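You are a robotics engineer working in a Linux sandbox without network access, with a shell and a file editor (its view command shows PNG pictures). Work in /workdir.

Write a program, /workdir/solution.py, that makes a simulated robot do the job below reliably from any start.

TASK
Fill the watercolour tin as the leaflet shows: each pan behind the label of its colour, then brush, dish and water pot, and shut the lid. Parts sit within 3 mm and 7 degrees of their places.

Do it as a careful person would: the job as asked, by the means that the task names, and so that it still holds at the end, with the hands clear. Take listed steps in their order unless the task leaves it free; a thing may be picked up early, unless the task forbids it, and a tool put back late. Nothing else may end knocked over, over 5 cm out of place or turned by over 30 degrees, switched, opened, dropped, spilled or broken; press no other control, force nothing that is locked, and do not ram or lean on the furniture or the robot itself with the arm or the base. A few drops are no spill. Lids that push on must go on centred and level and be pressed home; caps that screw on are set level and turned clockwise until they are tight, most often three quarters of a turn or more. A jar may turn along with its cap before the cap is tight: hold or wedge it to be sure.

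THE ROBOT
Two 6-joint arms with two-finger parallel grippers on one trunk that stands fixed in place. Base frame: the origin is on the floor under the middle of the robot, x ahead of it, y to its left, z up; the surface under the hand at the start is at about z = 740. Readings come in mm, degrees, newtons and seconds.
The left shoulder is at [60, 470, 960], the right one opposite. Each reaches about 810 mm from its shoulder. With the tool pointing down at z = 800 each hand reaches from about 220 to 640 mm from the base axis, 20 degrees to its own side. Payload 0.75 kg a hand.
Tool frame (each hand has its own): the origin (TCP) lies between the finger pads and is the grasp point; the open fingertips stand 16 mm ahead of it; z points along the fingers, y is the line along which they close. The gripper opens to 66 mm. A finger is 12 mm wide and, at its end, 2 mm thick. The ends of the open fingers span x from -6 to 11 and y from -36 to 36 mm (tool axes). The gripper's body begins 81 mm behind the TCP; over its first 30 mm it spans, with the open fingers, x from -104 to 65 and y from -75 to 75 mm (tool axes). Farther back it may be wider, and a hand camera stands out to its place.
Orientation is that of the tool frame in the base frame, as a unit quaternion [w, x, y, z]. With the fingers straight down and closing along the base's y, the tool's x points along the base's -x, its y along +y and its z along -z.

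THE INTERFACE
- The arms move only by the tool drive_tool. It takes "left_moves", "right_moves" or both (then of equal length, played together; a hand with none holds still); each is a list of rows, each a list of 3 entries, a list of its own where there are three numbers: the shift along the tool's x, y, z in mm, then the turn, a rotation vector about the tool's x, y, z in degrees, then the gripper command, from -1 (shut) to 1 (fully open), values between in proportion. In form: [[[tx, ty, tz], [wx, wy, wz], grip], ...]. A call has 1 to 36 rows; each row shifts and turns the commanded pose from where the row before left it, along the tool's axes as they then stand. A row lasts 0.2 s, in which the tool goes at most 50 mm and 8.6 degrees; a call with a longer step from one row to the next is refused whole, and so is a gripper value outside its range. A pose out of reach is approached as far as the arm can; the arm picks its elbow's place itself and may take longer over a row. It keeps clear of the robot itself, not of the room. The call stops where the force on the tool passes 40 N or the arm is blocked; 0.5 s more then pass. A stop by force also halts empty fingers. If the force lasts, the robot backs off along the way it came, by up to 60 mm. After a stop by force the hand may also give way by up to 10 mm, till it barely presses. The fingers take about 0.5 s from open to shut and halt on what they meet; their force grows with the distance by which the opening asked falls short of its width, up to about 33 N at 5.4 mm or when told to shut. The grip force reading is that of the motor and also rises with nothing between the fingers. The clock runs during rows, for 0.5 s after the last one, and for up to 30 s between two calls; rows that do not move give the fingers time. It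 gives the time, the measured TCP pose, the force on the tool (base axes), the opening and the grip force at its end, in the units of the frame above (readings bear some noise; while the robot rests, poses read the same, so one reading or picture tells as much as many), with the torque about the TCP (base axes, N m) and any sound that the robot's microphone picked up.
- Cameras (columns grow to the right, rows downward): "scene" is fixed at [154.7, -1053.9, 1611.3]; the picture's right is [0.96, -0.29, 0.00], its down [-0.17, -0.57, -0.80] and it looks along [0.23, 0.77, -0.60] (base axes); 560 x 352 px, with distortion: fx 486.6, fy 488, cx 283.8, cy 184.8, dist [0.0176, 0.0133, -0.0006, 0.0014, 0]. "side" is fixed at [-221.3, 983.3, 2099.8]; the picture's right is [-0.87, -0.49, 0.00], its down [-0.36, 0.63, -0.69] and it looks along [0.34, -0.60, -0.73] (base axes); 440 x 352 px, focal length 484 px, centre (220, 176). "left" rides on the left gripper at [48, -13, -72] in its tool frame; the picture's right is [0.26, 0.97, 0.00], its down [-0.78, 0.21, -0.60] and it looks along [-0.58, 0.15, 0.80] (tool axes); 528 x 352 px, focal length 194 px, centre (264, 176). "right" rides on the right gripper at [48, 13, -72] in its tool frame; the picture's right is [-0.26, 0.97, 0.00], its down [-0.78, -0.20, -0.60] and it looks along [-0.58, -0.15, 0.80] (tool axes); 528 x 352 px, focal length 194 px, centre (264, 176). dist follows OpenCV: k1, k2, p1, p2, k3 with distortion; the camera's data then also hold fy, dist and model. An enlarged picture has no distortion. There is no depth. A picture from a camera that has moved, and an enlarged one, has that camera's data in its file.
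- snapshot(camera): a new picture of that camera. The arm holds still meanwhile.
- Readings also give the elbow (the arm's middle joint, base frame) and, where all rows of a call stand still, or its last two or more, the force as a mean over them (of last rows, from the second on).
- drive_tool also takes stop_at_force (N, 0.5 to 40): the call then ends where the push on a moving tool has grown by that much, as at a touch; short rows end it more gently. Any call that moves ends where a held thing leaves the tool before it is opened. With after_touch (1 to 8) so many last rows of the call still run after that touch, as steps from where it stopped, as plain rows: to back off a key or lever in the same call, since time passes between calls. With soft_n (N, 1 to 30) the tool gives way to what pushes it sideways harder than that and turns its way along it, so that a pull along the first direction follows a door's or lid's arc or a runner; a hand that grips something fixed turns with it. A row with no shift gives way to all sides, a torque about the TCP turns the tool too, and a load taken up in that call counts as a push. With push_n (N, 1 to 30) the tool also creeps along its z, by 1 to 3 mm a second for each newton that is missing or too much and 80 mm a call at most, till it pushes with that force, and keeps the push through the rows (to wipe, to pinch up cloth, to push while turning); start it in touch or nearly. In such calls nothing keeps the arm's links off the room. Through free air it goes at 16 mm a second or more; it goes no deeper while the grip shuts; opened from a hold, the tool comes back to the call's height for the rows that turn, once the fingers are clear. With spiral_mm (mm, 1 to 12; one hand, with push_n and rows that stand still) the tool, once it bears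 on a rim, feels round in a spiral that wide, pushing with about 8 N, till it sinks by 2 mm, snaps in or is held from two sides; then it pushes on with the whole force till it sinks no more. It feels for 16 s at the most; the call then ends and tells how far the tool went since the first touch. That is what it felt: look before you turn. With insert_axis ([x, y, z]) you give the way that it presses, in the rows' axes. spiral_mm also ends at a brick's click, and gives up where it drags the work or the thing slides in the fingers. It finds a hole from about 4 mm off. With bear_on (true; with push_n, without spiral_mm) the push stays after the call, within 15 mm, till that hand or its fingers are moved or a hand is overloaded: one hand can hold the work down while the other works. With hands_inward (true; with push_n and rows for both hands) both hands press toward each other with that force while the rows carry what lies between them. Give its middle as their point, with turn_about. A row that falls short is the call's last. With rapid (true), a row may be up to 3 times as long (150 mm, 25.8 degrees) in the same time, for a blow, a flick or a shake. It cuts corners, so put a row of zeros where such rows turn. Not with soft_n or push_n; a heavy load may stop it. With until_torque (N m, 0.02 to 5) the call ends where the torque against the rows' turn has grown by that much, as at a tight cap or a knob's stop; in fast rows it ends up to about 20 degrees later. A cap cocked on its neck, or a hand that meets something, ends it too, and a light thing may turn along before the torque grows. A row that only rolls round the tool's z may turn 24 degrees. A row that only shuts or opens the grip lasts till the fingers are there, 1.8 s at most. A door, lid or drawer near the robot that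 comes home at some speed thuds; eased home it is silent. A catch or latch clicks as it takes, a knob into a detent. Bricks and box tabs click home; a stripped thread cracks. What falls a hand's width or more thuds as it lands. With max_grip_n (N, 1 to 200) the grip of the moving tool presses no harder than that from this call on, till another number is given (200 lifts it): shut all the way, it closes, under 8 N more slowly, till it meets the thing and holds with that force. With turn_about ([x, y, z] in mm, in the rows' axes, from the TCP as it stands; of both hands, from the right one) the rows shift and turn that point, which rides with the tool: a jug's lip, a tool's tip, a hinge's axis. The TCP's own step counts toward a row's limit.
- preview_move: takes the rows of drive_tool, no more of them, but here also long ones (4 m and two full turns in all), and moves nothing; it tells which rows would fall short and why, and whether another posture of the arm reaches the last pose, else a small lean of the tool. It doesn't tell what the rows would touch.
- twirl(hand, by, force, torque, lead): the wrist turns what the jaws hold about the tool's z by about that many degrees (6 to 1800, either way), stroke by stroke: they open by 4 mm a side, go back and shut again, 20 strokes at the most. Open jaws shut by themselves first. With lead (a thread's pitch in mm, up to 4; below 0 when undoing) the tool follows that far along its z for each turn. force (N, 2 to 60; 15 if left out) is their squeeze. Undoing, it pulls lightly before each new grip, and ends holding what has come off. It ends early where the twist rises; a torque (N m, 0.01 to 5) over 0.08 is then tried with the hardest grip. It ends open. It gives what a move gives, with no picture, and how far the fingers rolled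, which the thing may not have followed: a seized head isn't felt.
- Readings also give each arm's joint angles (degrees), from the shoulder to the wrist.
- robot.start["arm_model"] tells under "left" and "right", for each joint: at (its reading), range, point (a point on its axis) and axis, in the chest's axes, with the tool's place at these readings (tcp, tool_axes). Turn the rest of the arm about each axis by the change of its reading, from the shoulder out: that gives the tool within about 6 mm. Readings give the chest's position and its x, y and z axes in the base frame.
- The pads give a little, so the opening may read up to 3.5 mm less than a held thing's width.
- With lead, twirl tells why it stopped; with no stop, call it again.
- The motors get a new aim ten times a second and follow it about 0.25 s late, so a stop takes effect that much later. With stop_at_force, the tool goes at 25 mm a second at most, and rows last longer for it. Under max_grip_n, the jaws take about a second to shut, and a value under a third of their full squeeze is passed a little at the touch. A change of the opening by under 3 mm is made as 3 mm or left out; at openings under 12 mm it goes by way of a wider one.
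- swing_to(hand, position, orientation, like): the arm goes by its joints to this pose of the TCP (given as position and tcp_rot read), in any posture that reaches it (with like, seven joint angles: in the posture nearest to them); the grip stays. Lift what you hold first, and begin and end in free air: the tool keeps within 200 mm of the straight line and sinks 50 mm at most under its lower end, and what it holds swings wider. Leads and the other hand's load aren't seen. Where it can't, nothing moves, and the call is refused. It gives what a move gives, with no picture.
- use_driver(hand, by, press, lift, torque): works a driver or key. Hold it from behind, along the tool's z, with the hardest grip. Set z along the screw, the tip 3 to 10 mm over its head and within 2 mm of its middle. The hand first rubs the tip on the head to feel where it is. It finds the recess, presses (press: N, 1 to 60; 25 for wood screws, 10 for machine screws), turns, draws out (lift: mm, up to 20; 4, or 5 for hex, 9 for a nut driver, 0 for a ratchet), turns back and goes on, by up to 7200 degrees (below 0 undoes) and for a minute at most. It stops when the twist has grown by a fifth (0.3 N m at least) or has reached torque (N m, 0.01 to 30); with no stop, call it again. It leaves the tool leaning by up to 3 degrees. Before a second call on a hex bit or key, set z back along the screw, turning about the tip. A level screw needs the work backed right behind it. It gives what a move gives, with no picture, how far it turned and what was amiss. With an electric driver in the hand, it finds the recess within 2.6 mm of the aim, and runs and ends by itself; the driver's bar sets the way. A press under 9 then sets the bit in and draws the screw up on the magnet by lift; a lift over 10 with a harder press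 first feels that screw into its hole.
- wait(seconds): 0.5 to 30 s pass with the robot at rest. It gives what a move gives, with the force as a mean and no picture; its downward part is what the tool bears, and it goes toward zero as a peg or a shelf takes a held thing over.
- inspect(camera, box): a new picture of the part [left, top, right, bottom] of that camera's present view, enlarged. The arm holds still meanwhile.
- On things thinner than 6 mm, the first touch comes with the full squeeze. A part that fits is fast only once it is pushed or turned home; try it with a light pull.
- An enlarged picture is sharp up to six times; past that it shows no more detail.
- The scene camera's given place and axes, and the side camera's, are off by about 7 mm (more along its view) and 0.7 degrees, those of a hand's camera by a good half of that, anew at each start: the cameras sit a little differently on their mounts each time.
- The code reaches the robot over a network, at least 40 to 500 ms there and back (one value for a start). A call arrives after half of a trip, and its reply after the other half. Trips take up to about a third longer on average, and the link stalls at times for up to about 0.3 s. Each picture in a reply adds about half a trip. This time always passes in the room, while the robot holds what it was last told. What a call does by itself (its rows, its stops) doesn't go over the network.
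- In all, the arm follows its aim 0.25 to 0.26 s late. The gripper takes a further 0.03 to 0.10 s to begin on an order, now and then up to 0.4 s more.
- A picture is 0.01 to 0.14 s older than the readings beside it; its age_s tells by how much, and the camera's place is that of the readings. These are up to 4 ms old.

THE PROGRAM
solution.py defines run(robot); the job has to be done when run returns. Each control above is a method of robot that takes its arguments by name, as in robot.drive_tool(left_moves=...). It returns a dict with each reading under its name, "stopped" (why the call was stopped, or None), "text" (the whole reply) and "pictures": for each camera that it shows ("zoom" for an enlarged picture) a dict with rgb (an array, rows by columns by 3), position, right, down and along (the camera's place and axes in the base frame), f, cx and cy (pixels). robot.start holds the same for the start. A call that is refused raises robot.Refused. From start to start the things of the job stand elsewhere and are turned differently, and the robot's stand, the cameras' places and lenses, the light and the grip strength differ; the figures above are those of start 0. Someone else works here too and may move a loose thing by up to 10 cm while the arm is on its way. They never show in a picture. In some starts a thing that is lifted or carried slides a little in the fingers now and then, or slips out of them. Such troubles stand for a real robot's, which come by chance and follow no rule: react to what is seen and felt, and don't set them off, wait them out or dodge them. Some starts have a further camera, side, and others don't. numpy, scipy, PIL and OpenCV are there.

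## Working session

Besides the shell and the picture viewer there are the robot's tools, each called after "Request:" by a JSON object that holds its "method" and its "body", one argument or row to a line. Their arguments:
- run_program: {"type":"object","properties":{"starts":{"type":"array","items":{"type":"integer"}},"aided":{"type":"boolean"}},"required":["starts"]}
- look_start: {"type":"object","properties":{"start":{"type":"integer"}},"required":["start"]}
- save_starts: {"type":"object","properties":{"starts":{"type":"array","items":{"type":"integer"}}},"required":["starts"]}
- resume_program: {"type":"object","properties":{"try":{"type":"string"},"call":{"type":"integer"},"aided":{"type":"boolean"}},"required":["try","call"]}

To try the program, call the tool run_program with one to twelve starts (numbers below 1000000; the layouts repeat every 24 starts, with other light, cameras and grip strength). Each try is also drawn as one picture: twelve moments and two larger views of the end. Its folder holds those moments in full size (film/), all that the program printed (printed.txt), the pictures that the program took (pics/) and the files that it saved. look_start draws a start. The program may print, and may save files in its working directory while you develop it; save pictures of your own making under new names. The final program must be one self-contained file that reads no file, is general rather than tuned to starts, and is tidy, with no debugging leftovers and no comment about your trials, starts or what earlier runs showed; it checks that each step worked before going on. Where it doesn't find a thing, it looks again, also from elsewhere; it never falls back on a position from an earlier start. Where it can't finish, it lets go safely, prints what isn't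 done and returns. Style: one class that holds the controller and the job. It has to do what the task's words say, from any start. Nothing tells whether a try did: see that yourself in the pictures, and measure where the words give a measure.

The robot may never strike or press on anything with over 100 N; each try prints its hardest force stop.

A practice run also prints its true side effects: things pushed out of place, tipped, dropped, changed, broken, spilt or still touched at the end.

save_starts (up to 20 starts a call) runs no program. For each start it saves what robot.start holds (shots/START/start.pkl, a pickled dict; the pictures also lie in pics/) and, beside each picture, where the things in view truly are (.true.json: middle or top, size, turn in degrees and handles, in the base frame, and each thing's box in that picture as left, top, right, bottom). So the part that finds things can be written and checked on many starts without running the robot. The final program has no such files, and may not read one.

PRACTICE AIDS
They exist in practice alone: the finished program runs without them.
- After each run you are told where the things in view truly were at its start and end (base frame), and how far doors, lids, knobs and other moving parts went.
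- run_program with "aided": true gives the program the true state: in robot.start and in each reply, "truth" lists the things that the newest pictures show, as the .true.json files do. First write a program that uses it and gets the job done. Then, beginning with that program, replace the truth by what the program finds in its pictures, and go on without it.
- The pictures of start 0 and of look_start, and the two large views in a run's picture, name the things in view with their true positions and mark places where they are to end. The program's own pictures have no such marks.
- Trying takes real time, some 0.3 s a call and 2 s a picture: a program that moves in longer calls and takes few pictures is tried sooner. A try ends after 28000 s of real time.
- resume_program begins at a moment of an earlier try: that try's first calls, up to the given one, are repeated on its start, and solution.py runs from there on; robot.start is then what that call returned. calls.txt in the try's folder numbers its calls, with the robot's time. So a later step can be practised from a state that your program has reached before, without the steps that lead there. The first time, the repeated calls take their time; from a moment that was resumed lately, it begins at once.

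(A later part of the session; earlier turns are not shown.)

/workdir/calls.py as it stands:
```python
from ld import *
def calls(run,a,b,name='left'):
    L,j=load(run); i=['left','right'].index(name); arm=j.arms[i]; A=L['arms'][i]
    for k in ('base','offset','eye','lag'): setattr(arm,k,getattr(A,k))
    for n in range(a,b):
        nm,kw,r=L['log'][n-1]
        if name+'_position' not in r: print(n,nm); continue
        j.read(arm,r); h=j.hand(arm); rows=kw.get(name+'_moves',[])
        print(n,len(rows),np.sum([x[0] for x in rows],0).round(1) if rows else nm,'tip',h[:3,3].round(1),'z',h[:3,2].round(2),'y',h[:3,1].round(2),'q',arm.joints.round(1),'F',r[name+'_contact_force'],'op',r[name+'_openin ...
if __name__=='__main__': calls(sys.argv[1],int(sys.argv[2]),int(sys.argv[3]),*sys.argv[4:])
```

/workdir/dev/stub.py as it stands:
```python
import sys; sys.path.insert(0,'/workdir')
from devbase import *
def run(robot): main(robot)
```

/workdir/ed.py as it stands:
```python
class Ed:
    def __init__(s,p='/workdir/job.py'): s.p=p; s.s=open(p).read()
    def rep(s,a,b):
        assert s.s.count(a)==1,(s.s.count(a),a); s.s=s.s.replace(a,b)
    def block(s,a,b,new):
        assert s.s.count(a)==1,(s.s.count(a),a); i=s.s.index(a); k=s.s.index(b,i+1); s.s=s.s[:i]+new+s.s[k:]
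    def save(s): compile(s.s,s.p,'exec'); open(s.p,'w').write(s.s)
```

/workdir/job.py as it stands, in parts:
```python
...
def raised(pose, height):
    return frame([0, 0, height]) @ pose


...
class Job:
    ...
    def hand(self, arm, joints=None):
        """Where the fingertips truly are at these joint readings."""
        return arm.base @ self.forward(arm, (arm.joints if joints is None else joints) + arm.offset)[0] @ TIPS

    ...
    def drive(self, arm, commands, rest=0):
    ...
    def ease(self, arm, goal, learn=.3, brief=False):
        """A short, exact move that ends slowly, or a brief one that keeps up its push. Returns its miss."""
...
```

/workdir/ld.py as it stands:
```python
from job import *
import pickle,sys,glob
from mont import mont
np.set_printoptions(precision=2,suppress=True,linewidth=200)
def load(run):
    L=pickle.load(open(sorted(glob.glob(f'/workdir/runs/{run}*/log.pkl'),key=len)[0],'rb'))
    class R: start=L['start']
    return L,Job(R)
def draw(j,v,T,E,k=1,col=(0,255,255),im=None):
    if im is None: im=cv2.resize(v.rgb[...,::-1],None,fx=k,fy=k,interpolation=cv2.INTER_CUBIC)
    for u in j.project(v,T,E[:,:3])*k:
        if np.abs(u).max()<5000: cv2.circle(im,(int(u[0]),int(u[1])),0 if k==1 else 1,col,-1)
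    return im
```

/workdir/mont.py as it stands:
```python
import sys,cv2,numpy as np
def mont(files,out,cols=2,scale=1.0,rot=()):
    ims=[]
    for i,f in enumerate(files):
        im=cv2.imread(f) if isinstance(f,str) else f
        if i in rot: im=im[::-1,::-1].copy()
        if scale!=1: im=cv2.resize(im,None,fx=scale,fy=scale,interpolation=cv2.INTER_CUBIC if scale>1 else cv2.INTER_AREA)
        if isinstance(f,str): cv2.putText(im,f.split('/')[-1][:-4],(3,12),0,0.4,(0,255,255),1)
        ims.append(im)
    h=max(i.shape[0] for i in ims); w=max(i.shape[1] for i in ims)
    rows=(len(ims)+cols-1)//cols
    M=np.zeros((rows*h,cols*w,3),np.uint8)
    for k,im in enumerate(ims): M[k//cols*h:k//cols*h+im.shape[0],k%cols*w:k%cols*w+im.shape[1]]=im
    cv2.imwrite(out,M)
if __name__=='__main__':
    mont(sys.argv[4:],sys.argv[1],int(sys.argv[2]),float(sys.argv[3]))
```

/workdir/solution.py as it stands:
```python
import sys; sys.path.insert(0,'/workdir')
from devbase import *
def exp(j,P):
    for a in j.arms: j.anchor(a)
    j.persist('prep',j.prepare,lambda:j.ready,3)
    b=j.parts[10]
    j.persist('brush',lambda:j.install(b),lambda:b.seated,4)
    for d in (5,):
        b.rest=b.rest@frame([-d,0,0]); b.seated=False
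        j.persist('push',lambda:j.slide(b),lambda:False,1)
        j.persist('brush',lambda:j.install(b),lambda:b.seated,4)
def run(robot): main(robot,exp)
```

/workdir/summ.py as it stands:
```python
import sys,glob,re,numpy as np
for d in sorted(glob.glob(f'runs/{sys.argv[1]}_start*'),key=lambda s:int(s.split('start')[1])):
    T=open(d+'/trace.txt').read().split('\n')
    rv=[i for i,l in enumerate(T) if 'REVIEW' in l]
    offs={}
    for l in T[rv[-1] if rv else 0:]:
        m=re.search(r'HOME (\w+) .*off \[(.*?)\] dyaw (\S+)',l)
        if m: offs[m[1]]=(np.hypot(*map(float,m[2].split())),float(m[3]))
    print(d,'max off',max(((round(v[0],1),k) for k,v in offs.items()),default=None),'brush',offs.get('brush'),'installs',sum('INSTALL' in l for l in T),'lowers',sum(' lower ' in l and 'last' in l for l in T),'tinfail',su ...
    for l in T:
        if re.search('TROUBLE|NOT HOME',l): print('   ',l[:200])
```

```bash
cd /workdir && python3 calls.py 040_start58 75 89 left | cut -c1-190; grep -E "^\[(7[5-9]|8[0-5]) " runs/040_start58/trace.txt | cut -c1-170
```

```text
75 5 [ 7.8 74.3 38.2] tip [556.   63.6 778.8] z [ 0.35 -0.13 -0.93] y [0.94 0.07 0.34] q [ 43.   56.8  52.1 -12.6  51.7 -40.9] F [-10.0, 9.1, 0.1] op 10.6 
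76 10 [ 1.1 -4.1 10.1] tip [556.7  64.  764.9] z [ 0.35 -0.13 -0.93] y [0.94 0.07 0.34] q [ 42.9  58.3  51.8 -12.9  50.5 -40.6] F [-6.5, 5.9, -0.2] op 10.6 
77 inspect
78 snapshot
79 2 [ 2.2 -3.9 11. ] tip [557.6  63.1 761.8] z [ 0.35 -0.14 -0.93] y [0.94 0.07 0.34] q [ 42.9  58.6  51.9 -12.7  49.8 -40.9] F [-11.9, 11.0, 2.5] op 10.6 
80 1 [ 0.3 -2.4  2.3] tip [557.8  63.3 760.8] z [ 0.35 -0.13 -0.93] y [0.94 0.07 0.34] q [ 42.9  58.8  51.9 -12.9  49.7 -40.8] F [-4.4, 4.4, 1.5] op 10.6 
81 1 [ 1.  -0.5  2.9] tip [557.9  64.1 754.8] z [ 0.35 -0.12 -0.93] y [0.94 0.07 0.34] q [ 42.9  59.8  50.9 -13.   50.3 -40.5] F [-12.2, 11.0, 2.1] op 10.6 
82 10 [ -2.6   4.8 -10.4] tip [556.5  65.5 752.7] z [ 0.34 -0.13 -0.93] y [0.94 0.07 0.34] q [ 42.8  59.5  51.8 -12.9  49.7 -40.9] F [0.0, 1.5, -0.6] op 10.6 
83 1 [ 1.8 -2.5  3.5] tip [556.5  65.3 752.6] z [ 0.34 -0.13 -0.93] y [0.94 0.07 0.34] q [ 42.8  59.6  51.7 -12.9  49.7 -40.7] F [8.4, -7.8, 1.2] op 10.6 
84 3 [0 0 0] tip [557.6  65.6 754.3] z [ 0.35 -0.13 -0.93] y [0.94 0.07 0.34] q [ 42.8  59.5  51.6 -13.   49.8 -40.7] F [-2.6, 2.3, -1.3] op 20.5 
85 5 [ -1.5   5.5 -13.9] tip [553.6  68.8 756.2] z [ 0.33 -0.11 -0.94] y [0.94 0.07 0.32] q [ 42.8  59.   51.7 -12.5  51.6 -40.8] F [-2.2, 2.9, -4.5] op 20.6 
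86 3 [0 0 0] tip [553.1  68.5 756.2] z [ 0.33 -0.11 -0.94] y [0.95 0.07 0.32] q [ 42.8  59.1  51.6 -12.5  51.7 -41. ] F [-1.4, 0.5, -5.0] op 13.8 
87 7 [-0.9  3.6 -9.3] tip [554.   67.7 765.2] z [ 0.33 -0.11 -0.94] y [0.94 0.07 0.32] q [ 42.8  58.3  51.4 -12.5  52.4 -41.2] F [10.6, -9.5, -3.1] op 13.7 
88 5 [ -1.1   4.7 -12.2] tip [556.8  65.8 787. ] z [ 0.34 -0.12 -0.93] y [0.94 0.07 0.33] q [ 42.8  56.4  51.  -12.4  53.7 -41.4] F [2.9, -2.9, -0.8] op 66.0 
[76 v28 154s]   ease insert z764.0 [-0.6 -0.1  0.9] [-6.5, 5.9, -0.2] 
[77 v29 154s]   part see_hold 88 0.9 0.19 [ 0. -0. -0.] [ 0. -0. -0.] z774.1
[78 v30 154s]   tin see_both OK 100 0.95 0.33 [ 0.2  0.3 -0.2] [-0.   0.  -0.1] z750.4 tilt0.0
[83 v30 161s]   lower 5.3 last 8.2 (-0.1 -0.7 -0.6|2) (-0.0 -0.6 1.5|2) (0.1 0.2 -2.0|2) (-1.2 1.6 -5.0|-1)
```

```bash
cd /workdir && python3 - <<'E'
from ed import Ed
e=Ed()
e.block('''        aim = height = (self.hand(arm) - goal)[2, 3]
''','''        self.drive(arm, [self.aim(arm, arm.joints, 0)])''','''        for _ in range(3):
            aim = height = (self.hand(arm) - goal)[2, 3]
            while height > last + .8 and height - aim < 4:
                aim = min(aim, height) - min(height - last, 2.5)
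                height = aim + self.ease(arm, raised(goal, aim), .35 * (aim > clear), brief=True)[2]
            if height > last - 1.5:
                break
            self.ease(arm, raised(goal, last + .5))
''')
e.save()
E
cp job.py dev/job_v6.py; cp dev/stub.py solution.py
```

```text
(no output)
```

Request:
{"method": "run_program", "body": {
  "starts": [62,63,65,66,67,52,56,57],
  "aided": true
}}

```text
start 62: the program ran to its end; ended at 989 s after 587 calls; force stops 0; side effects: none; picture: runs/041_start62/film.png
truly, at the start (base frame, mm): watercolour tin middle [480.0, -6.0, 747.0], turned -79.0 degrees; teal refill pan middle [360.0, 302.0, 756.0], turned -88.0 degrees; red refill pan middle [363.0, 218.0, 756.0], turned -88.0 degrees; white refill pan middle [422.0, 304.0, 756.0], turned -88.0 degrees; yellow refill pan middle [425.0, 220.0, 756.0], turned -88.0 degrees; brown refill pan middle [484.0, 306.0, 756.0], turned -88.0 degrees; pink refill pan middle [487.0, 222.0, 756.0], turned -88.0 degrees; blue refill pan middle [554.0, 321.0, 756.0], turned -34.0 degrees; orange refill pan middle [548.0, 224.0, 756.0], turned -88.0 degrees; green refill pan middle [367.0, -211.0, 756.0], turned -110.0 degrees; purple refill pan middle [355.0, -307.0, 756.0], turned -87.0 degrees; travel brush middle [539.0, -251.0, 760.0], turned 4.0 degrees; small blue dish middle [439.0, -219.0, 756.0], turned -87.0 degrees; little water pot middle [443.0, -303.0, 758.0], turned -87.0 degrees; pan board middle [454.0, 263.0, 744.0], turned -88.0 degrees; watercolour tin lid middle [623.0, 23.0, 802.0], turned to 135.0 degrees (shut 0.0, open 135.0)
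truly, at the end (base frame, mm): watercolour tin middle [513.0, 37.0, 747.0], turned -68.0 degrees; teal refill pan middle [493.0, 83.0, 751.0], turned -68.0 degrees; red refill pan middle [470.0, 20.0, 751.0], turned -68.0 degrees; white refill pan middle [550.0, -58.0, 751.0], turned -68.0 degrees; yellow refill pan middle [432.0, 114.0, 751.0], turned -68.0 degrees; brown refill pan middle [530.0, -11.0, 751.0], turned -68.0 degrees; pink refill pan middle [488.0, -28.0, 751.0], turned -68.0 degrees; blue refill pan middle [474.0, 131.0, 751.0], turned -68.0 degrees; orange refill pan middle [451.0, 67.0, 751.0], turned -68.0 degrees; green refill pan middle [511.0, 36.0, 751.0], turned -68.0 degrees; purple refill pan middle [507.0, -74.0, 751.0], turned -68.0 degrees; travel brush middle [539.0, 112.0, 753.0], turned 22.0 degrees; small blue dish middle [577.0, 18.0, 751.0], turned -68.0 degrees; little water pot middle [598.0, -35.0, 753.0], turned -94.0 degrees; folded yellow t-shirt middle [431.0, 561.0, 792.0], turned -90.0 degrees; folded yellow t-shirt middle [437.0, 555.0, 771.0], turned -89.0 degrees
truly, parts that move: watercolour tin lid turns from 0 (shut) to 135 (open) degrees: 135 at the start, -0 to 135 on the way, -0 at the end
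Done.
real 736s cpu 80s

start 63: the program ran to its end; ended at 968 s after 526 calls; force stops 0; side effects: none; picture: runs/041_start63/film.png
truly, at the start (base frame, mm): watercolour tin middle [403.0, 54.0, 747.0], turned -110.0 degrees; teal refill pan middle [310.0, 360.0, 756.0], turned 21.0 degrees; red refill pan middle [324.0, 276.0, 756.0], turned -93.0 degrees; white refill pan middle [390.0, 357.0, 756.0], turned -93.0 degrees; yellow refill pan middle [386.0, 274.0, 756.0], turned -93.0 degrees; brown refill pan middle [452.0, 355.0, 756.0], turned -93.0 degrees; pink refill pan middle [448.0, 271.0, 756.0], turned -93.0 degrees; blue refill pan middle [510.0, 338.0, 756.0], turned 171.0 degrees; orange refill pan middle [510.0, 268.0, 756.0], turned -93.0 degrees; green refill pan middle [313.0, -185.0, 756.0], turned -89.0 degrees; purple refill pan middle [324.0, -281.0, 756.0], turned 179.0 degrees; travel brush middle [499.0, -220.0, 760.0], turned 2.0 degrees; small blue dish middle [398.0, -204.0, 756.0], turned 145.0 degrees; little water pot middle [415.0, -280.0, 758.0], turned -91.0 degrees; pan board middle [419.0, 314.0, 744.0], turned -93.0 degrees; watercolour tin lid middle [540.0, 5.0, 802.0], turned to 135.0 degrees (shut 0.0, open 135.0)
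truly, at the end (base frame, mm): watercolour tin middle [405.0, 53.0, 747.0], turned -109.0 degrees; teal refill pan middle [421.0, 101.0, 751.0], turned -109.0 degrees; red refill pan middle [361.0, 68.0, 751.0], turned -110.0 degrees; white refill pan middle [370.0, -42.0, 751.0], turned -110.0 degrees; yellow refill pan middle [395.0, 164.0, 751.0], turned -110.0 degrees; brown refill pan middle [387.0, 5.0, 751.0], turned -110.0 degrees; pink refill pan middle [345.0, 20.0, 751.0], turned -110.0 degrees; blue refill pan middle [438.0, 149.0, 751.0], turned -109.0 degrees; orange refill pan middle [378.0, 116.0, 751.0], turned -109.0 degrees; green refill pan middle [404.0, 53.0, 751.0], turned -110.0 degrees; purple refill pan middle [328.0, -27.0, 751.0], turned -109.0 degrees; travel brush middle [474.0, 93.0, 753.0], turned 161.0 degrees; small blue dish middle [440.0, -5.0, 751.0], turned -110.0 degrees; little water pot middle [422.0, -57.0, 753.0], turned -141.0 degrees; folded yellow t-shirt middle [381.0, 611.0, 792.0], turned -90.0 degrees; teal letter peg middle [407.0, -567.0, 762.0], turned -90.0 degrees
truly, parts that move: watercolour tin lid turns from 0 (shut) to 135 (open) degrees: 135 at the start, -0 to 135 on the way, -0 at the end
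Done.
real 712s cpu 79s

start 65: the program ran to its end; ended at 883 s after 608 calls; force stops 0; side effects: none; picture: runs/041_start65/film.png
truly, at the start (base frame, mm): watercolour tin middle [460.0, -65.0, 747.0], turned -83.0 degrees; teal refill pan middle [368.0, 291.0, 756.0], turned -100.0 degrees; red refill pan middle [382.0, 192.0, 756.0], turned -88.0 degrees; white refill pan middle [441.0, 279.0, 756.0], turned -88.0 degrees; yellow refill pan middle [444.0, 195.0, 756.0], turned -88.0 degrees; brown refill pan middle [494.0, 291.0, 756.0], turned -47.0 degrees; pink refill pan middle [506.0, 197.0, 756.0], turned -88.0 degrees; blue refill pan middle [565.0, 284.0, 756.0], turned -88.0 degrees; orange refill pan middle [568.0, 200.0, 756.0], turned -88.0 degrees; green refill pan middle [365.0, -279.0, 756.0], turned -93.0 degrees; purple refill pan middle [361.0, -363.0, 756.0], turned -93.0 degrees; travel brush middle [549.0, -326.0, 760.0], turned -2.0 degrees; small blue dish middle [453.0, -284.0, 756.0], turned -93.0 degrees; little water pot middle [449.0, -368.0, 758.0], turned -93.0 degrees; pan board middle [474.0, 238.0, 744.0], turned -88.0 degrees; brush board middle [456.0, -326.0, 749.0], turned -93.0 degrees
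truly, at the end (base frame, mm): watercolour tin middle [464.0, -65.0, 747.0], turned -82.0 degrees; teal refill pan middle [456.0, -15.0, 751.0], turned -82.0 degrees; red refill pan middle [418.0, -72.0, 751.0], turned -82.0 degrees; white refill pan middle [476.0, -165.0, 751.0], turned -82.0 degrees; yellow refill pan middle [404.0, 30.0, 751.0], turned -82.0 degrees; brown refill pan middle [469.0, -115.0, 751.0], turned -82.0 degrees; pink refill pan middle [425.0, -122.0, 751.0], turned -82.0 degrees; blue refill pan middle [449.0, 35.0, 751.0], turned 98.0 degrees; orange refill pan middle [411.0, -21.0, 751.0], turned -82.0 degrees; green refill pan middle [463.0, -65.0, 751.0], turned 98.0 degrees; purple refill pan middle [432.0, -172.0, 751.0], turned -82.0 degrees; travel brush middle [508.0, 1.0, 753.0], turned 8.0 degrees; small blue dish middle [522.0, -99.0, 751.0], turned -82.0 degrees; little water pot middle [530.0, -155.0, 753.0], turned -86.0 degrees; folded yellow t-shirt middle [431.0, 511.0, 792.0], turned -90.0 degrees; folded yellow t-shirt middle [437.0, 505.0, 771.0], turned -89.0 degrees
truly, parts that move: watercolour tin lid turns from 0 (shut) to 135 (open) degrees: 135 at the start, 135 to 135 on the way, 135 at the end
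Not done: the lid is not shut. Not in place: brush.
real 741s cpu 92s

start 66: the program ran to its end; ended at 890 s after 564 calls; force stops 0; side effects: none; picture: runs/041_start66/film.png
truly, at the start (base frame, mm): watercolour tin middle [448.0, 57.0, 747.0], turned -91.0 degrees; teal refill pan middle [338.0, 350.0, 756.0], turned -82.0 degrees; red refill pan middle [349.0, 267.0, 756.0], turned -82.0 degrees; white refill pan middle [399.0, 358.0, 756.0], turned -82.0 degrees; yellow refill pan middle [410.0, 275.0, 756.0], turned -82.0 degrees; brown refill pan middle [461.0, 367.0, 756.0], turned -82.0 degrees; pink refill pan middle [472.0, 283.0, 756.0], turned -82.0 degrees; blue refill pan middle [515.0, 357.0, 756.0], turned -7.0 degrees; orange refill pan middle [533.0, 291.0, 756.0], turned -82.0 degrees; green refill pan middle [314.0, -160.0, 756.0], turned -94.0 degrees; purple refill pan middle [308.0, -244.0, 756.0], turned -94.0 degrees; travel brush middle [497.0, -211.0, 760.0], turned -3.0 degrees; small blue dish middle [420.0, -182.0, 756.0], turned 176.0 degrees; little water pot middle [395.0, -250.0, 758.0], turned -94.0 degrees; pan board middle [435.0, 321.0, 744.0], turned -82.0 degrees; watercolour tin lid middle [594.0, 55.0, 802.0], turned to 135.0 degrees (shut 0.0, open 135.0)
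truly, at the end (base frame, mm): watercolour tin middle [450.0, 57.0, 747.0], turned -91.0 degrees; teal refill pan middle [450.0, 108.0, 751.0], turned -91.0 degrees; red refill pan middle [404.0, 58.0, 751.0], turned -91.0 degrees; white refill pan middle [447.0, -44.0, 751.0], turned -91.0 degrees; yellow refill pan middle [406.0, 160.0, 751.0], turned -91.0 degrees; brown refill pan middle [448.0, 6.0, 751.0], turned -91.0 degrees; pink refill pan middle [403.0, 7.0, 751.0], turned -91.0 degrees; blue refill pan middle [451.0, 158.0, 751.0], turned -91.0 degrees; orange refill pan middle [405.0, 109.0, 751.0], turned -91.0 degrees; green refill pan middle [449.0, 56.0, 751.0], turned 89.0 degrees; purple refill pan middle [401.0, -44.0, 751.0], turned -91.0 degrees; travel brush middle [503.0, 116.0, 753.0], turned -1.0 degrees; small blue dish middle [501.0, 13.0, 751.0], turned -92.0 degrees; little water pot middle [500.0, -43.0, 753.0], turned -126.0 degrees; folded yellow t-shirt middle [381.0, 611.0, 792.0], turned -90.0 degrees; teal letter peg middle [407.0, -567.0, 762.0], turned -90.0 degrees
truly, parts that move: watercolour tin lid turns from 0 (shut) to 135 (open) degrees: 135 at the start, -0 to 135 on the way, -0 at the end
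Done.
real 703s cpu 81s

start 67: the program ran to its end; ended at 950 s after 541 calls; force stops 0; side effects: none; picture: runs/041_start67/film.png
truly, at the start (base frame, mm): watercolour tin middle [463.0, -5.0, 747.0], turned -85.0 degrees; teal refill pan middle [350.0, 336.0, 756.0], turned -98.0 degrees; red refill pan middle [340.0, 238.0, 756.0], turned -5.0 degrees; white refill pan middle [411.0, 328.0, 756.0], turned -98.0 degrees; yellow refill pan middle [399.0, 244.0, 756.0], turned -98.0 degrees; brown refill pan middle [472.0, 319.0, 756.0], turned -98.0 degrees; pink refill pan middle [461.0, 236.0, 756.0], turned -98.0 degrees; blue refill pan middle [534.0, 310.0, 756.0], turned -98.0 degrees; orange refill pan middle [522.0, 227.0, 756.0], turned -98.0 degrees; green refill pan middle [366.0, -222.0, 756.0], turned -97.0 degrees; purple refill pan middle [355.0, -305.0, 756.0], turned -97.0 degrees; travel brush middle [546.0, -283.0, 760.0], turned -6.0 degrees; small blue dish middle [465.0, -252.0, 756.0], turned -24.0 degrees; little water pot middle [443.0, -317.0, 758.0], turned -97.0 degrees; brush board middle [453.0, -276.0, 749.0], turned -97.0 degrees; pan board middle [436.0, 282.0, 744.0], turned -98.0 degrees
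truly, at the end (base frame, mm): watercolour tin middle [465.0, -6.0, 747.0], turned -85.0 degrees; teal refill pan middle [459.0, 45.0, 751.0], turned -85.0 degrees; red refill pan middle [419.0, -10.0, 751.0], turned -85.0 degrees; white refill pan middle [473.0, -107.0, 751.0], turned -85.0 degrees; yellow refill pan middle [410.0, 91.0, 751.0], turned -85.0 degrees; brown refill pan middle [469.0, -56.0, 751.0], turned 95.0 degrees; pink refill pan middle [424.0, -61.0, 751.0], turned -85.0 degrees; blue refill pan middle [455.0, 95.0, 751.0], turned -85.0 degrees; orange refill pan middle [415.0, 40.0, 751.0], turned -85.0 degrees; green refill pan middle [464.0, -5.0, 751.0], turned -85.0 degrees; purple refill pan middle [429.0, -111.0, 751.0], turned -85.0 degrees; travel brush middle [511.0, 59.0, 753.0], turned -175.0 degrees; small blue dish middle [521.0, -42.0, 751.0], turned -85.0 degrees; little water pot middle [527.0, -99.0, 753.0], turned -122.0 degrees; folded yellow t-shirt middle [431.0, 561.0, 792.0], turned -90.0 degrees; folded yellow t-shirt middle [437.0, 555.0, 771.0], turned -89.0 degrees
truly, parts that move: watercolour tin lid turns from 0 (shut) to 135 (open) degrees: 135 at the start, -0 to 135 on the way, -0 at the end
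Done.
real 706s cpu 77s

start 52: the program ran to its end; ended at 807 s after 571 calls; force stops 0; side effects: none; picture: runs/041_start52/film.png
truly, at the start (base frame, mm): watercolour tin middle [435.0, -159.0, 747.0], turned -88.0 degrees; teal refill pan middle [317.0, 168.0, 756.0], turned -55.0 degrees; red refill pan middle [312.0, 84.0, 756.0], turned -103.0 degrees; white refill pan middle [392.0, 152.0, 756.0], turned -103.0 degrees; yellow refill pan middle [373.0, 70.0, 756.0], turned -103.0 degrees; brown refill pan middle [452.0, 137.0, 756.0], turned -103.0 degrees; pink refill pan middle [433.0, 56.0, 756.0], turned -103.0 degrees; blue refill pan middle [527.0, 131.0, 756.0], turned -53.0 degrees; orange refill pan middle [493.0, 42.0, 756.0], turned -103.0 degrees; green refill pan middle [391.0, -366.0, 756.0], turned -93.0 degrees; purple refill pan middle [386.0, -449.0, 756.0], turned -93.0 degrees; travel brush middle [574.0, -412.0, 760.0], turned -2.0 degrees; small blue dish middle [479.0, -370.0, 756.0], turned -93.0 degrees; little water pot middle [461.0, -438.0, 758.0], turned -100.0 degrees; brush board middle [481.0, -412.0, 749.0], turned -93.0 degrees; watercolour tin lid middle [581.0, -153.0, 802.0], turned to 135.0 degrees (shut 0.0, open 135.0)
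truly, at the end (base frame, mm): watercolour tin middle [440.0, -154.0, 747.0], turned -88.0 degrees; teal refill pan middle [438.0, -103.0, 751.0], turned -88.0 degrees; red refill pan middle [394.0, -155.0, 751.0], turned -88.0 degrees; white refill pan middle [442.0, -255.0, 751.0], turned -88.0 degrees; yellow refill pan middle [391.0, -54.0, 751.0], turned -89.0 degrees; brown refill pan middle [440.0, -205.0, 751.0], turned -88.0 degrees; pink refill pan middle [396.0, -206.0, 751.0], turned -88.0 degrees; blue refill pan middle [436.0, -53.0, 751.0], turned -88.0 degrees; orange refill pan middle [393.0, -105.0, 751.0], turned -88.0 degrees; green refill pan middle [439.0, -154.0, 751.0], turned -88.0 degrees; purple refill pan middle [396.0, -257.0, 751.0], turned -88.0 degrees; travel brush middle [491.0, -94.0, 753.0], turned 2.0 degrees; little water pot middle [496.0, -251.0, 753.0], turned -99.0 degrees; folded yellow t-shirt middle [431.0, 411.0, 792.0], turned -90.0 degrees; folded yellow t-shirt middle [437.0, 405.0, 771.0], turned -89.0 degrees; folded yellow t-shirt middle [440.0, 409.0, 750.0], turned -91.0 degrees
truly, parts that move: watercolour tin lid turns from 0 (shut) to 135 (open) degrees: 135 at the start, -0 to 135 on the way, -0 at the end
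Done.
real 657s cpu 76s

start 56: the program ran to its end; ended at 949 s after 582 calls; force stops 0; side effects: none; picture: runs/041_start56/film.png
truly, at the start (base frame, mm): watercolour tin middle [446.0, -154.0, 747.0], turned -84.0 degrees; teal refill pan middle [329.0, 164.0, 756.0], turned -85.0 degrees; red refill pan middle [337.0, 80.0, 756.0], turned -85.0 degrees; white refill pan middle [391.0, 170.0, 756.0], turned -85.0 degrees; yellow refill pan middle [399.0, 86.0, 756.0], turned -85.0 degrees; brown refill pan middle [456.0, 190.0, 756.0], turned 27.0 degrees; pink refill pan middle [461.0, 92.0, 756.0], turned -85.0 degrees; blue refill pan middle [514.0, 182.0, 756.0], turned -85.0 degrees; orange refill pan middle [522.0, 98.0, 756.0], turned -85.0 degrees; green refill pan middle [330.0, -382.0, 756.0], turned -85.0 degrees; purple refill pan middle [338.0, -465.0, 756.0], turned -85.0 degrees; travel brush middle [519.0, -401.0, 760.0], turned 6.0 degrees; small blue dish middle [435.0, -387.0, 756.0], turned 141.0 degrees; little water pot middle [438.0, -468.0, 758.0], turned 139.0 degrees; pan board middle [426.0, 131.0, 744.0], turned -85.0 degrees; brush board middle [427.0, -415.0, 749.0], turned -85.0 degrees
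truly, at the end (base frame, mm): watercolour tin middle [446.0, -154.0, 747.0], turned -84.0 degrees; teal refill pan middle [439.0, -104.0, 751.0], turned 96.0 degrees; red refill pan middle [400.0, -159.0, 751.0], turned -84.0 degrees; white refill pan middle [456.0, -255.0, 751.0], turned 96.0 degrees; yellow refill pan middle [389.0, -59.0, 751.0], turned -84.0 degrees; brown refill pan middle [451.0, -205.0, 751.0], turned -84.0 degrees; pink refill pan middle [406.0, -210.0, 751.0], turned -84.0 degrees; blue refill pan middle [434.0, -53.0, 751.0], turned -84.0 degrees; orange refill pan middle [395.0, -109.0, 751.0], turned -84.0 degrees; green refill pan middle [445.0, -154.0, 751.0], turned -84.0 degrees; purple refill pan middle [411.0, -261.0, 751.0], turned 96.0 degrees; travel brush middle [491.0, -88.0, 753.0], turned 7.0 degrees; small blue dish middle [503.0, -191.0, 751.0], turned -84.0 degrees; little water pot middle [509.0, -246.0, 753.0], turned 144.0 degrees; folded yellow t-shirt middle [431.0, 411.0, 792.0], turned -90.0 degrees; folded yellow t-shirt middle [437.0, 405.0, 771.0], turned -89.0 degrees
truly, parts that move: watercolour tin lid turns from 0 (shut) to 135 (open) degrees: 135 at the start, -0 to 135 on the way, -0 at the end
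Done.
real 719s cpu 79s

start 57: the program ran to its end; ended at 845 s after 522 calls; force stops 0; side effects: none; picture: runs/041_start57/film.png
truly, at the start (base frame, mm): watercolour tin middle [416.0, -58.0, 747.0], turned -94.0 degrees; teal refill pan middle [371.0, 243.0, 756.0], turned -80.0 degrees; red refill pan middle [387.0, 160.0, 756.0], turned -80.0 degrees; white refill pan middle [432.0, 254.0, 756.0], turned -80.0 degrees; yellow refill pan middle [443.0, 187.0, 756.0], turned 122.0 degrees; brown refill pan middle [493.0, 265.0, 756.0], turned -80.0 degrees; pink refill pan middle [509.0, 182.0, 756.0], turned -80.0 degrees; blue refill pan middle [554.0, 276.0, 756.0], turned -80.0 degrees; orange refill pan middle [570.0, 194.0, 756.0], turned -80.0 degrees; green refill pan middle [379.0, -289.0, 756.0], turned -86.0 degrees; purple refill pan middle [385.0, -373.0, 756.0], turned -86.0 degrees; travel brush middle [567.0, -313.0, 760.0], turned 5.0 degrees; small blue dish middle [461.0, -263.0, 756.0], turned -57.0 degrees; little water pot middle [484.0, -367.0, 758.0], turned 144.0 degrees; pan board middle [471.0, 218.0, 744.0], turned -80.0 degrees; watercolour tin lid middle [561.0, -67.0, 802.0], turned to 135.0 degrees (shut 0.0, open 135.0)
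truly, at the end (base frame, mm): watercolour tin middle [419.0, -58.0, 747.0], turned -94.0 degrees; teal refill pan middle [421.0, -7.0, 751.0], turned -94.0 degrees; red refill pan middle [372.0, -55.0, 751.0], turned -94.0 degrees; white refill pan middle [411.0, -158.0, 751.0], turned -94.0 degrees; yellow refill pan middle [379.0, 46.0, 751.0], turned 86.0 degrees; brown refill pan middle [414.0, -108.0, 751.0], turned -94.0 degrees; pink refill pan middle [369.0, -105.0, 751.0], turned -94.0 degrees; blue refill pan middle [424.0, 44.0, 751.0], turned -94.0 degrees; orange refill pan middle [376.0, -4.0, 751.0], turned -94.0 degrees; green refill pan middle [418.0, -57.0, 751.0], turned -94.0 degrees; purple refill pan middle [366.0, -155.0, 751.0], turned -94.0 degrees; travel brush middle [475.0, 0.0, 753.0], turned 176.0 degrees; small blue dish middle [468.0, -103.0, 751.0], turned 87.0 degrees; little water pot middle [464.0, -159.0, 753.0], turned 142.0 degrees; folded yellow t-shirt middle [431.0, 511.0, 792.0], turned -90.0 degrees; folded yellow t-shirt middle [437.0, 505.0, 771.0], turned -89.0 degrees
truly, parts that move: watercolour tin lid turns from 0 (shut) to 135 (open) degrees: 135 at the start, -0 to 135 on the way, -0 at the end
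Done.
real 670s cpu 79s
```

```bash
cd /workdir && python3 summ.py 041; grep -E "LETGO calls [45]|SLIDE" runs/041_*/trace.txt; grep -h "HOME brush" runs/041_*/trace.txt | cut -c1-150
```

```text
runs/041_start52 max off (np.float64(1.9), 'brush') brush (np.float64(1.9235384061671343), 0.0) installs 18 lowers 31 tinfail 0
runs/041_start56 max off (np.float64(1.4), 'yellow') brush (np.float64(1.063014581273465), 1.0) installs 19 lowers 32 tinfail 0
    [465 v135 756s]  NOT HOME brush [ 2.9 -0.3  0.9] [-0.  -0.3 -0.2] TRUE [491.0, -92.0, 753.0] tilt 90 off [ 3.1 -0.6] dyaw 0.0 tin [446.0, -154.0] -84.0
    [467 v136 759s]  NOT HOME brush [ 2.9 -0.2  0.9] [-0.  -0.4 -0.2] TRUE [491.0, -92.0, 753.0] tilt 90 off [ 3.1 -0.6] dyaw 0.0 tin [446.0, -154.0] -84.0
runs/041_start57 max off (np.float64(2.4), 'white') brush (np.float64(1.3038404810405297), 0.0) installs 16 lowers 29 tinfail 0
runs/041_start62 max off (np.float64(1.4), 'red') brush (np.float64(0.447213595499958), 0.0) installs 19 lowers 32 tinfail 0
runs/041_start63 max off (np.float64(1.7), 'blue') brush (np.float64(0.447213595499958), 0.0) installs 15 lowers 29 tinfail 0
    [200 v59 371s]  NOT HOME white [-4.   0.2 -0.1] [ 0.5 -3.8 -0.4] TRUE [368.0, -42.0, 751.0] tilt 0 off [0.4 1.7] dyaw 0.0 tin [403.0, 54.0] -110.0
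runs/041_start65 max off (np.float64(1.3), 'pot') brush (np.float64(1.3453624047073711), 0.0) installs 20 lowers 33 tinfail 3
    [539 v169 774s]  NOT HOME brush [-2.7  0.6  0.2] [0.  0.7 0.1] TRUE [508.0, 1.0, 753.0] tilt 90 off [0.9 1. ] dyaw 0.0 tin [464.0, -65.0] -82.0
    [545 v173 783s]  NOT HOME yellow [ 3.8 -0.3  2.1] [ 0.1 -2.   0.2] TRUE [404.0, 30.0, 751.0] tilt 0 off [-0.6  0.6] dyaw 0.0 tin [464.0, -65.0] -82.0
    [549 v175 789s]  NOT HOME brush [-2.4  0.3  0.7] [0.  0.3 0. ] TRUE [508.0, 1.0, 753.0] tilt 90 off [0.9 1. ] dyaw 0.0 tin [464.0, -65.0] -82.0
    [562 v178 813s]  NOT HOME brush [2.6 0.7 0.5] [0.  0.4 0.2] TRUE [508.0, -1.0, 753.0] tilt 90 off [2.8 0.7] dyaw 0.0 tin [464.0, -65.0] -82.0
    [564 v179 816s]  NOT HOME brush [2.4 0.6 0.7] [0.  0.4 0.2] TRUE [508.0, -1.0, 753.0] tilt 90 off [2.8 0.7] dyaw 0.0 tin [464.0, -65.0] -82.0
    [584 v186 851s]  NOT HOME brush [-2.3  0.8  0.2] [0.  1.  0.1] TRUE [508.0, 1.0, 753.0] tilt 90 off [0.9 1. ] dyaw 0.0 tin [464.0, -65.0] -82.0
    [591 v190 865s]  NOT HOME orange [-3.4 -0.2  2.3] [ 0.   2.2 -0. ] TRUE [411.0, -21.0, 751.0] tilt 0 off [-0.   0.4] dyaw 0.0 tin [464.0, -65.0] -82.0
    [595 v193 868s]  NOT HOME red [-4.4 -0.2  0.4] [ 0.1  0.4 -0.1] TRUE [418.0, -72.0, 751.0] tilt 0 off [0.5 0.3] dyaw 0.0 tin [464.0, -65.0] -82.0
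    [600 v197 871s]  NOT HOME pink [-4.3 -0.1 -0.4] [ 0.  -0.6  0.3] TRUE [425.0, -122.0, 751.0] tilt 0 off [0.1 0.2] dyaw 0.0 tin [464.0, -65.0] -82.0
    [605 v201 875s]  NOT HOME purple [-4.4  0.4 -0.4] [-0.  -0.5 -0.2] TRUE [432.0, -172.0, 751.0] tilt 0 off [-0.3  0.2] dyaw 0.0 tin [464.0, -65.0] -82.0
runs/041_start66 max off (np.float64(1.3), 'green') brush (np.float64(0.282842712474619), 0.0) installs 18 lowers 31 tinfail 0
    [534 v163 822s]  NOT HOME orange [4.4 0.2 0. ] [-0.1 -0.1  0.2] TRUE [405.0, 109.0, 751.0] tilt 0 off [-0.3  0.9] dyaw 0.0 tin [450.0, 57.0] -91.0
runs/041_start67 max off (np.float64(2.2), 'pot') brush (np.float64(0.6708203932499369), 0.0) installs 16 lowers 29 tinfail 0
runs/041_start56/trace.txt:[467 v136 759s] SLIDE
runs/041_start65/trace.txt:[549 v175 789s] SLIDE
runs/041_start65/trace.txt:[564 v179 816s] SLIDE
[469 v135 662s]  HOME brush [1.1 0.3 0.2] [ 0.  -0.1 -0.1] TRUE [489.0, -95.0, 753.0] tilt 90 off [1.9 0.3] dyaw 0.0 tin [439.0, -155.0] -88.0
[545 v164 752s]  HOME brush [1.4 0.1 0.5] [ 0.   0.2 -0. ] TRUE [489.0, -95.0, 753.0] tilt 90 off [1.9 0.3] dyaw 0.0 tin [439.0, -155.0] -88.0
[465 v135 756s]  NOT HOME brush [ 2.9 -0.3  0.9] [-0.  -0.3 -0.2] TRUE [491.0, -92.0, 753.0] tilt 90 off [ 3.1 -0.6] dyaw 0.0 tin [446.0, -154.0] -84.
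[467 v136 759s]  NOT HOME brush [ 2.9 -0.2  0.9] [-0.  -0.4 -0.2] TRUE [491.0, -92.0, 753.0] tilt 90 off [ 3.1 -0.6] dyaw 0.0 tin [446.0, -154.0] -84.
[481 v139 786s]  HOME brush [-0.6  0.8  0.3] [ 0.  -0.5 -0.2] TRUE [492.0, -88.0, 753.0] tilt 90 off [-0.7  0.8] dyaw 0.0 tin [446.0, -154.0] -84.0
[556 v168 889s]  HOME brush [-0.5  0.7  0.6] [ 0.  -0.7 -0.2] TRUE [492.0, -88.0, 753.0] tilt 90 off [-0.7  0.8] dyaw 1.0 tin [446.0, -154.0] -84.0
[417 v123 661s]  HOME brush [-0.7  0.7  0.3] [ 0.  -0.5 -0.5] TRUE [475.0, -1.0, 753.0] tilt 90 off [-0.7  1.1] dyaw 0.0 tin [418.0, -58.0] -94.0
[492 v152 767s]  HOME brush [-0.6  0.6  0.4] [ 0.  -0.5 -0.4] TRUE [475.0, -1.0, 753.0] tilt 90 off [-0.7  1.1] dyaw 0.0 tin [418.0, -58.0] -94.0
[452 v135 747s]  HOME brush [0.2 0.3 0.6] [ 0.   0.4 -0. ] TRUE [521.0, 63.0, 753.0] tilt 90 off [-0.2 -0.4] dyaw 0.0 tin [482.0, -6.0] -79.0
[545 v170 891s]  HOME brush [0.  0.3 0.4] [ 0.   0.1 -0.1] TRUE [521.0, 63.0, 753.0] tilt 90 off [-0.2 -0.4] dyaw 0.0 tin [482.0, -6.0] -79.0
[402 v114 716s]  HOME brush [-0.8 -0.1  0.2] [-0.  -1.  -0.1] TRUE [474.0, 92.0, 753.0] tilt 90 off [-1.1 -0.6] dyaw 1.0 tin [405.0, 52.0] -110.0
[496 v148 885s]  HOME brush [-0.8 -0.2  0.1] [-0.  -1.1 -0.1] TRUE [474.0, 93.0, 753.0] tilt 90 off [-0.2  0.4] dyaw 0.0 tin [405.0, 53.0] -109.0
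[445 v134 656s]  HOME brush [0.4 0.4 0.7] [ 0.   0.4 -0.1] TRUE [507.0, 0.0, 753.0] tilt 90 off [1.9 0.8] dyaw 0.0 tin [463.0, -65.0] -82.0
[539 v169 774s]  NOT HOME brush [-2.7  0.6  0.2] [0.  0.7 0.1] TRUE [508.0, 1.0, 753.0] tilt 90 off [0.9 1. ] dyaw 0.0 tin [464.0, -65.0] -82.0
[549 v175 789s]  NOT HOME brush [-2.4  0.3  0.7] [0.  0.3 0. ] TRUE [508.0, 1.0, 753.0] tilt 90 off [0.9 1. ] dyaw 0.0 tin [464.0, -65.0] -82.0
[562 v178 813s]  NOT HOME brush [2.6 0.7 0.5] [0.  0.4 0.2] TRUE [508.0, -1.0, 753.0] tilt 90 off [2.8 0.7] dyaw 0.0 tin [464.0, -65.0] -82.0
[564 v179 816s]  NOT HOME brush [2.4 0.6 0.7] [0.  0.4 0.2] TRUE [508.0, -1.0, 753.0] tilt 90 off [2.8 0.7] dyaw 0.0 tin [464.0, -65.0] -82.0
[578 v182 842s]  HOME brush [0.2 0.5 0.6] [ 0.   0.5 -0.1] TRUE [508.0, 1.0, 753.0] tilt 90 off [0.9 1. ] dyaw 0.0 tin [464.0, -65.0] -82.0
[584 v186 851s]  NOT HOME brush [-2.3  0.8  0.2] [0.  1.  0.1] TRUE [508.0, 1.0, 753.0] tilt 90 off [0.9 1. ] dyaw 0.0 tin [464.0, -65.0] -82.0
[422 v123 655s]  HOME brush [-0.2  0.1  0.4] [ 0.  -0.4  0.2] TRUE [503.0, 116.0, 753.0] tilt 90 off [0.2 0.2] dyaw 0.0 tin [450.0, 57.0] -91.0
[538 v165 830s]  HOME brush [-0.1  0.   0.7] [ 0.  -0.6  0.1] TRUE [503.0, 116.0, 753.0] tilt 90 off [0.2 0.2] dyaw 0.0 tin [450.0, 57.0] -91.0
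[427 v123 738s]  HOME brush [-0.4  0.4  0.2] [ 0.  -1.  -0.5] TRUE [511.0, 59.0, 753.0] tilt 90 off [-0.6 -0.3] dyaw 0.0 tin [465.0, -6.0] -85.0
[501 v152 857s]  HOME brush [-0.4  0.5  0. ] [ 0.  -1.  -0.4] TRUE [511.0, 59.0, 753.0] tilt 90 off [-0.6 -0.3] dyaw 0.0 tin [465.0, -6.0] -85.0
```

```bash
cd /workdir; ls; wc -l job.py; cat solution.py; cat summ.py; cat ld.py; cat show.py
```

```text
__pycache__
an1.py
an2.py
an3.py
bfit2.pkl
bfit2.py
bfit3.py
bfit4.py
brush.py
brushev.py
brushfit.py
brushfit2.py
bx.py
calls.py
cams.py
colev.py
colev2.py
det.py
det2.py
dev
devbase.py
devrun.py
dry.py
e1.py
ed.py
fing0.py
fing1.py
fing2.py
forkreach.py
forksim.py
holdan.py
job.py
lagan.py
lagan2.py
ld.py
lib.py
mkdata.py
model0.py
model1.py
mont.py
pan0.py
pan1.py
pics
plot.py
reach.py
runs
scale.py
scanev.py
shots
show.py
solution.py
start0
summ.py
t1.py
t_lid.py
tab.py
tin0.py
tinall.py
tinan.py
tindata.pkl
top.py
vis.py
zoom.py
1296 job.py
import sys; sys.path.insert(0,'/workdir')
from devbase import *
def run(robot): main(robot)
import sys,glob,re,numpy as np
for d in sorted(glob.glob(f'runs/{sys.argv[1]}_start*'),key=lambda s:int(s.split('start')[1])):
    T=open(d+'/trace.txt').read().split('\n')
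    rv=[i for i,l in enumerate(T) if 'REVIEW' in l]
    offs={}
    for l in T[rv[-1] if rv else 0:]:
        m=re.search(r'HOME (\w+) .*off \[(.*?)\] dyaw (\S+)',l)
        if m: offs[m[1]]=(np.hypot(*map(float,m[2].split())),float(m[3]))
    print(d,'max off',max(((round(v[0],1),k) for k,v in offs.items()),default=None),'brush',offs.get('brush'),'installs',sum('INSTALL' in l for l in T),'lowers',sum(' lower ' in l and 'last' in l for l in T),'tinfail',sum('FAIL' in l for l in T))
    for l in T:
        if re.search('TROUBLE|NOT HOME',l): print('   ',l[:200])
from job import *
import pickle,sys,glob
from mont import mont
np.set_printoptions(precision=2,suppress=True,linewidth=200)
def load(run):
    L=pickle.load(open(sorted(glob.glob(f'/workdir/runs/{run}*/log.pkl'),key=len)[0],'rb'))
    class R: start=L['start']
    return L,Job(R)
def draw(j,v,T,E,k=1,col=(0,255,255),im=None):
    if im is None: im=cv2.resize(v.rgb[...,::-1],None,fx=k,fy=k,interpolation=cv2.INTER_CUBIC)
    for u in j.project(v,T,E[:,:3])*k:
        if np.abs(u).max()<5000: cv2.circle(im,(int(u[0]),int(u[1])),0 if k==1 else 1,col,-1)
    return im
from ld import *
def show(L,j,idx,cols=3,out='pics/m.png',scale=1):
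    ims=[]
    for i in idx:
        v=L['views'][i]; im=v.rgb[...,::-1].copy()
        for k,(p,e) in enumerate(getattr(v,'fits',[])):
            if len(e): draw(j,v,p,e,im=im,col=[(0,255,255),(0,0,255),(255,0,255),(255,255,0)][k%4])
        cv2.putText(im,f'{i} {v.tag}',(4,14),0,.5,(0,255,255)); ims.append(im)
    mont(ims,out,cols,scale)
if __name__=='__main__':
    L,j=load(sys.argv[1]); idx=[int(a) for a in sys.argv[2:]]; show(L,j,idx,3 if len(idx)!=4 else 2)
```

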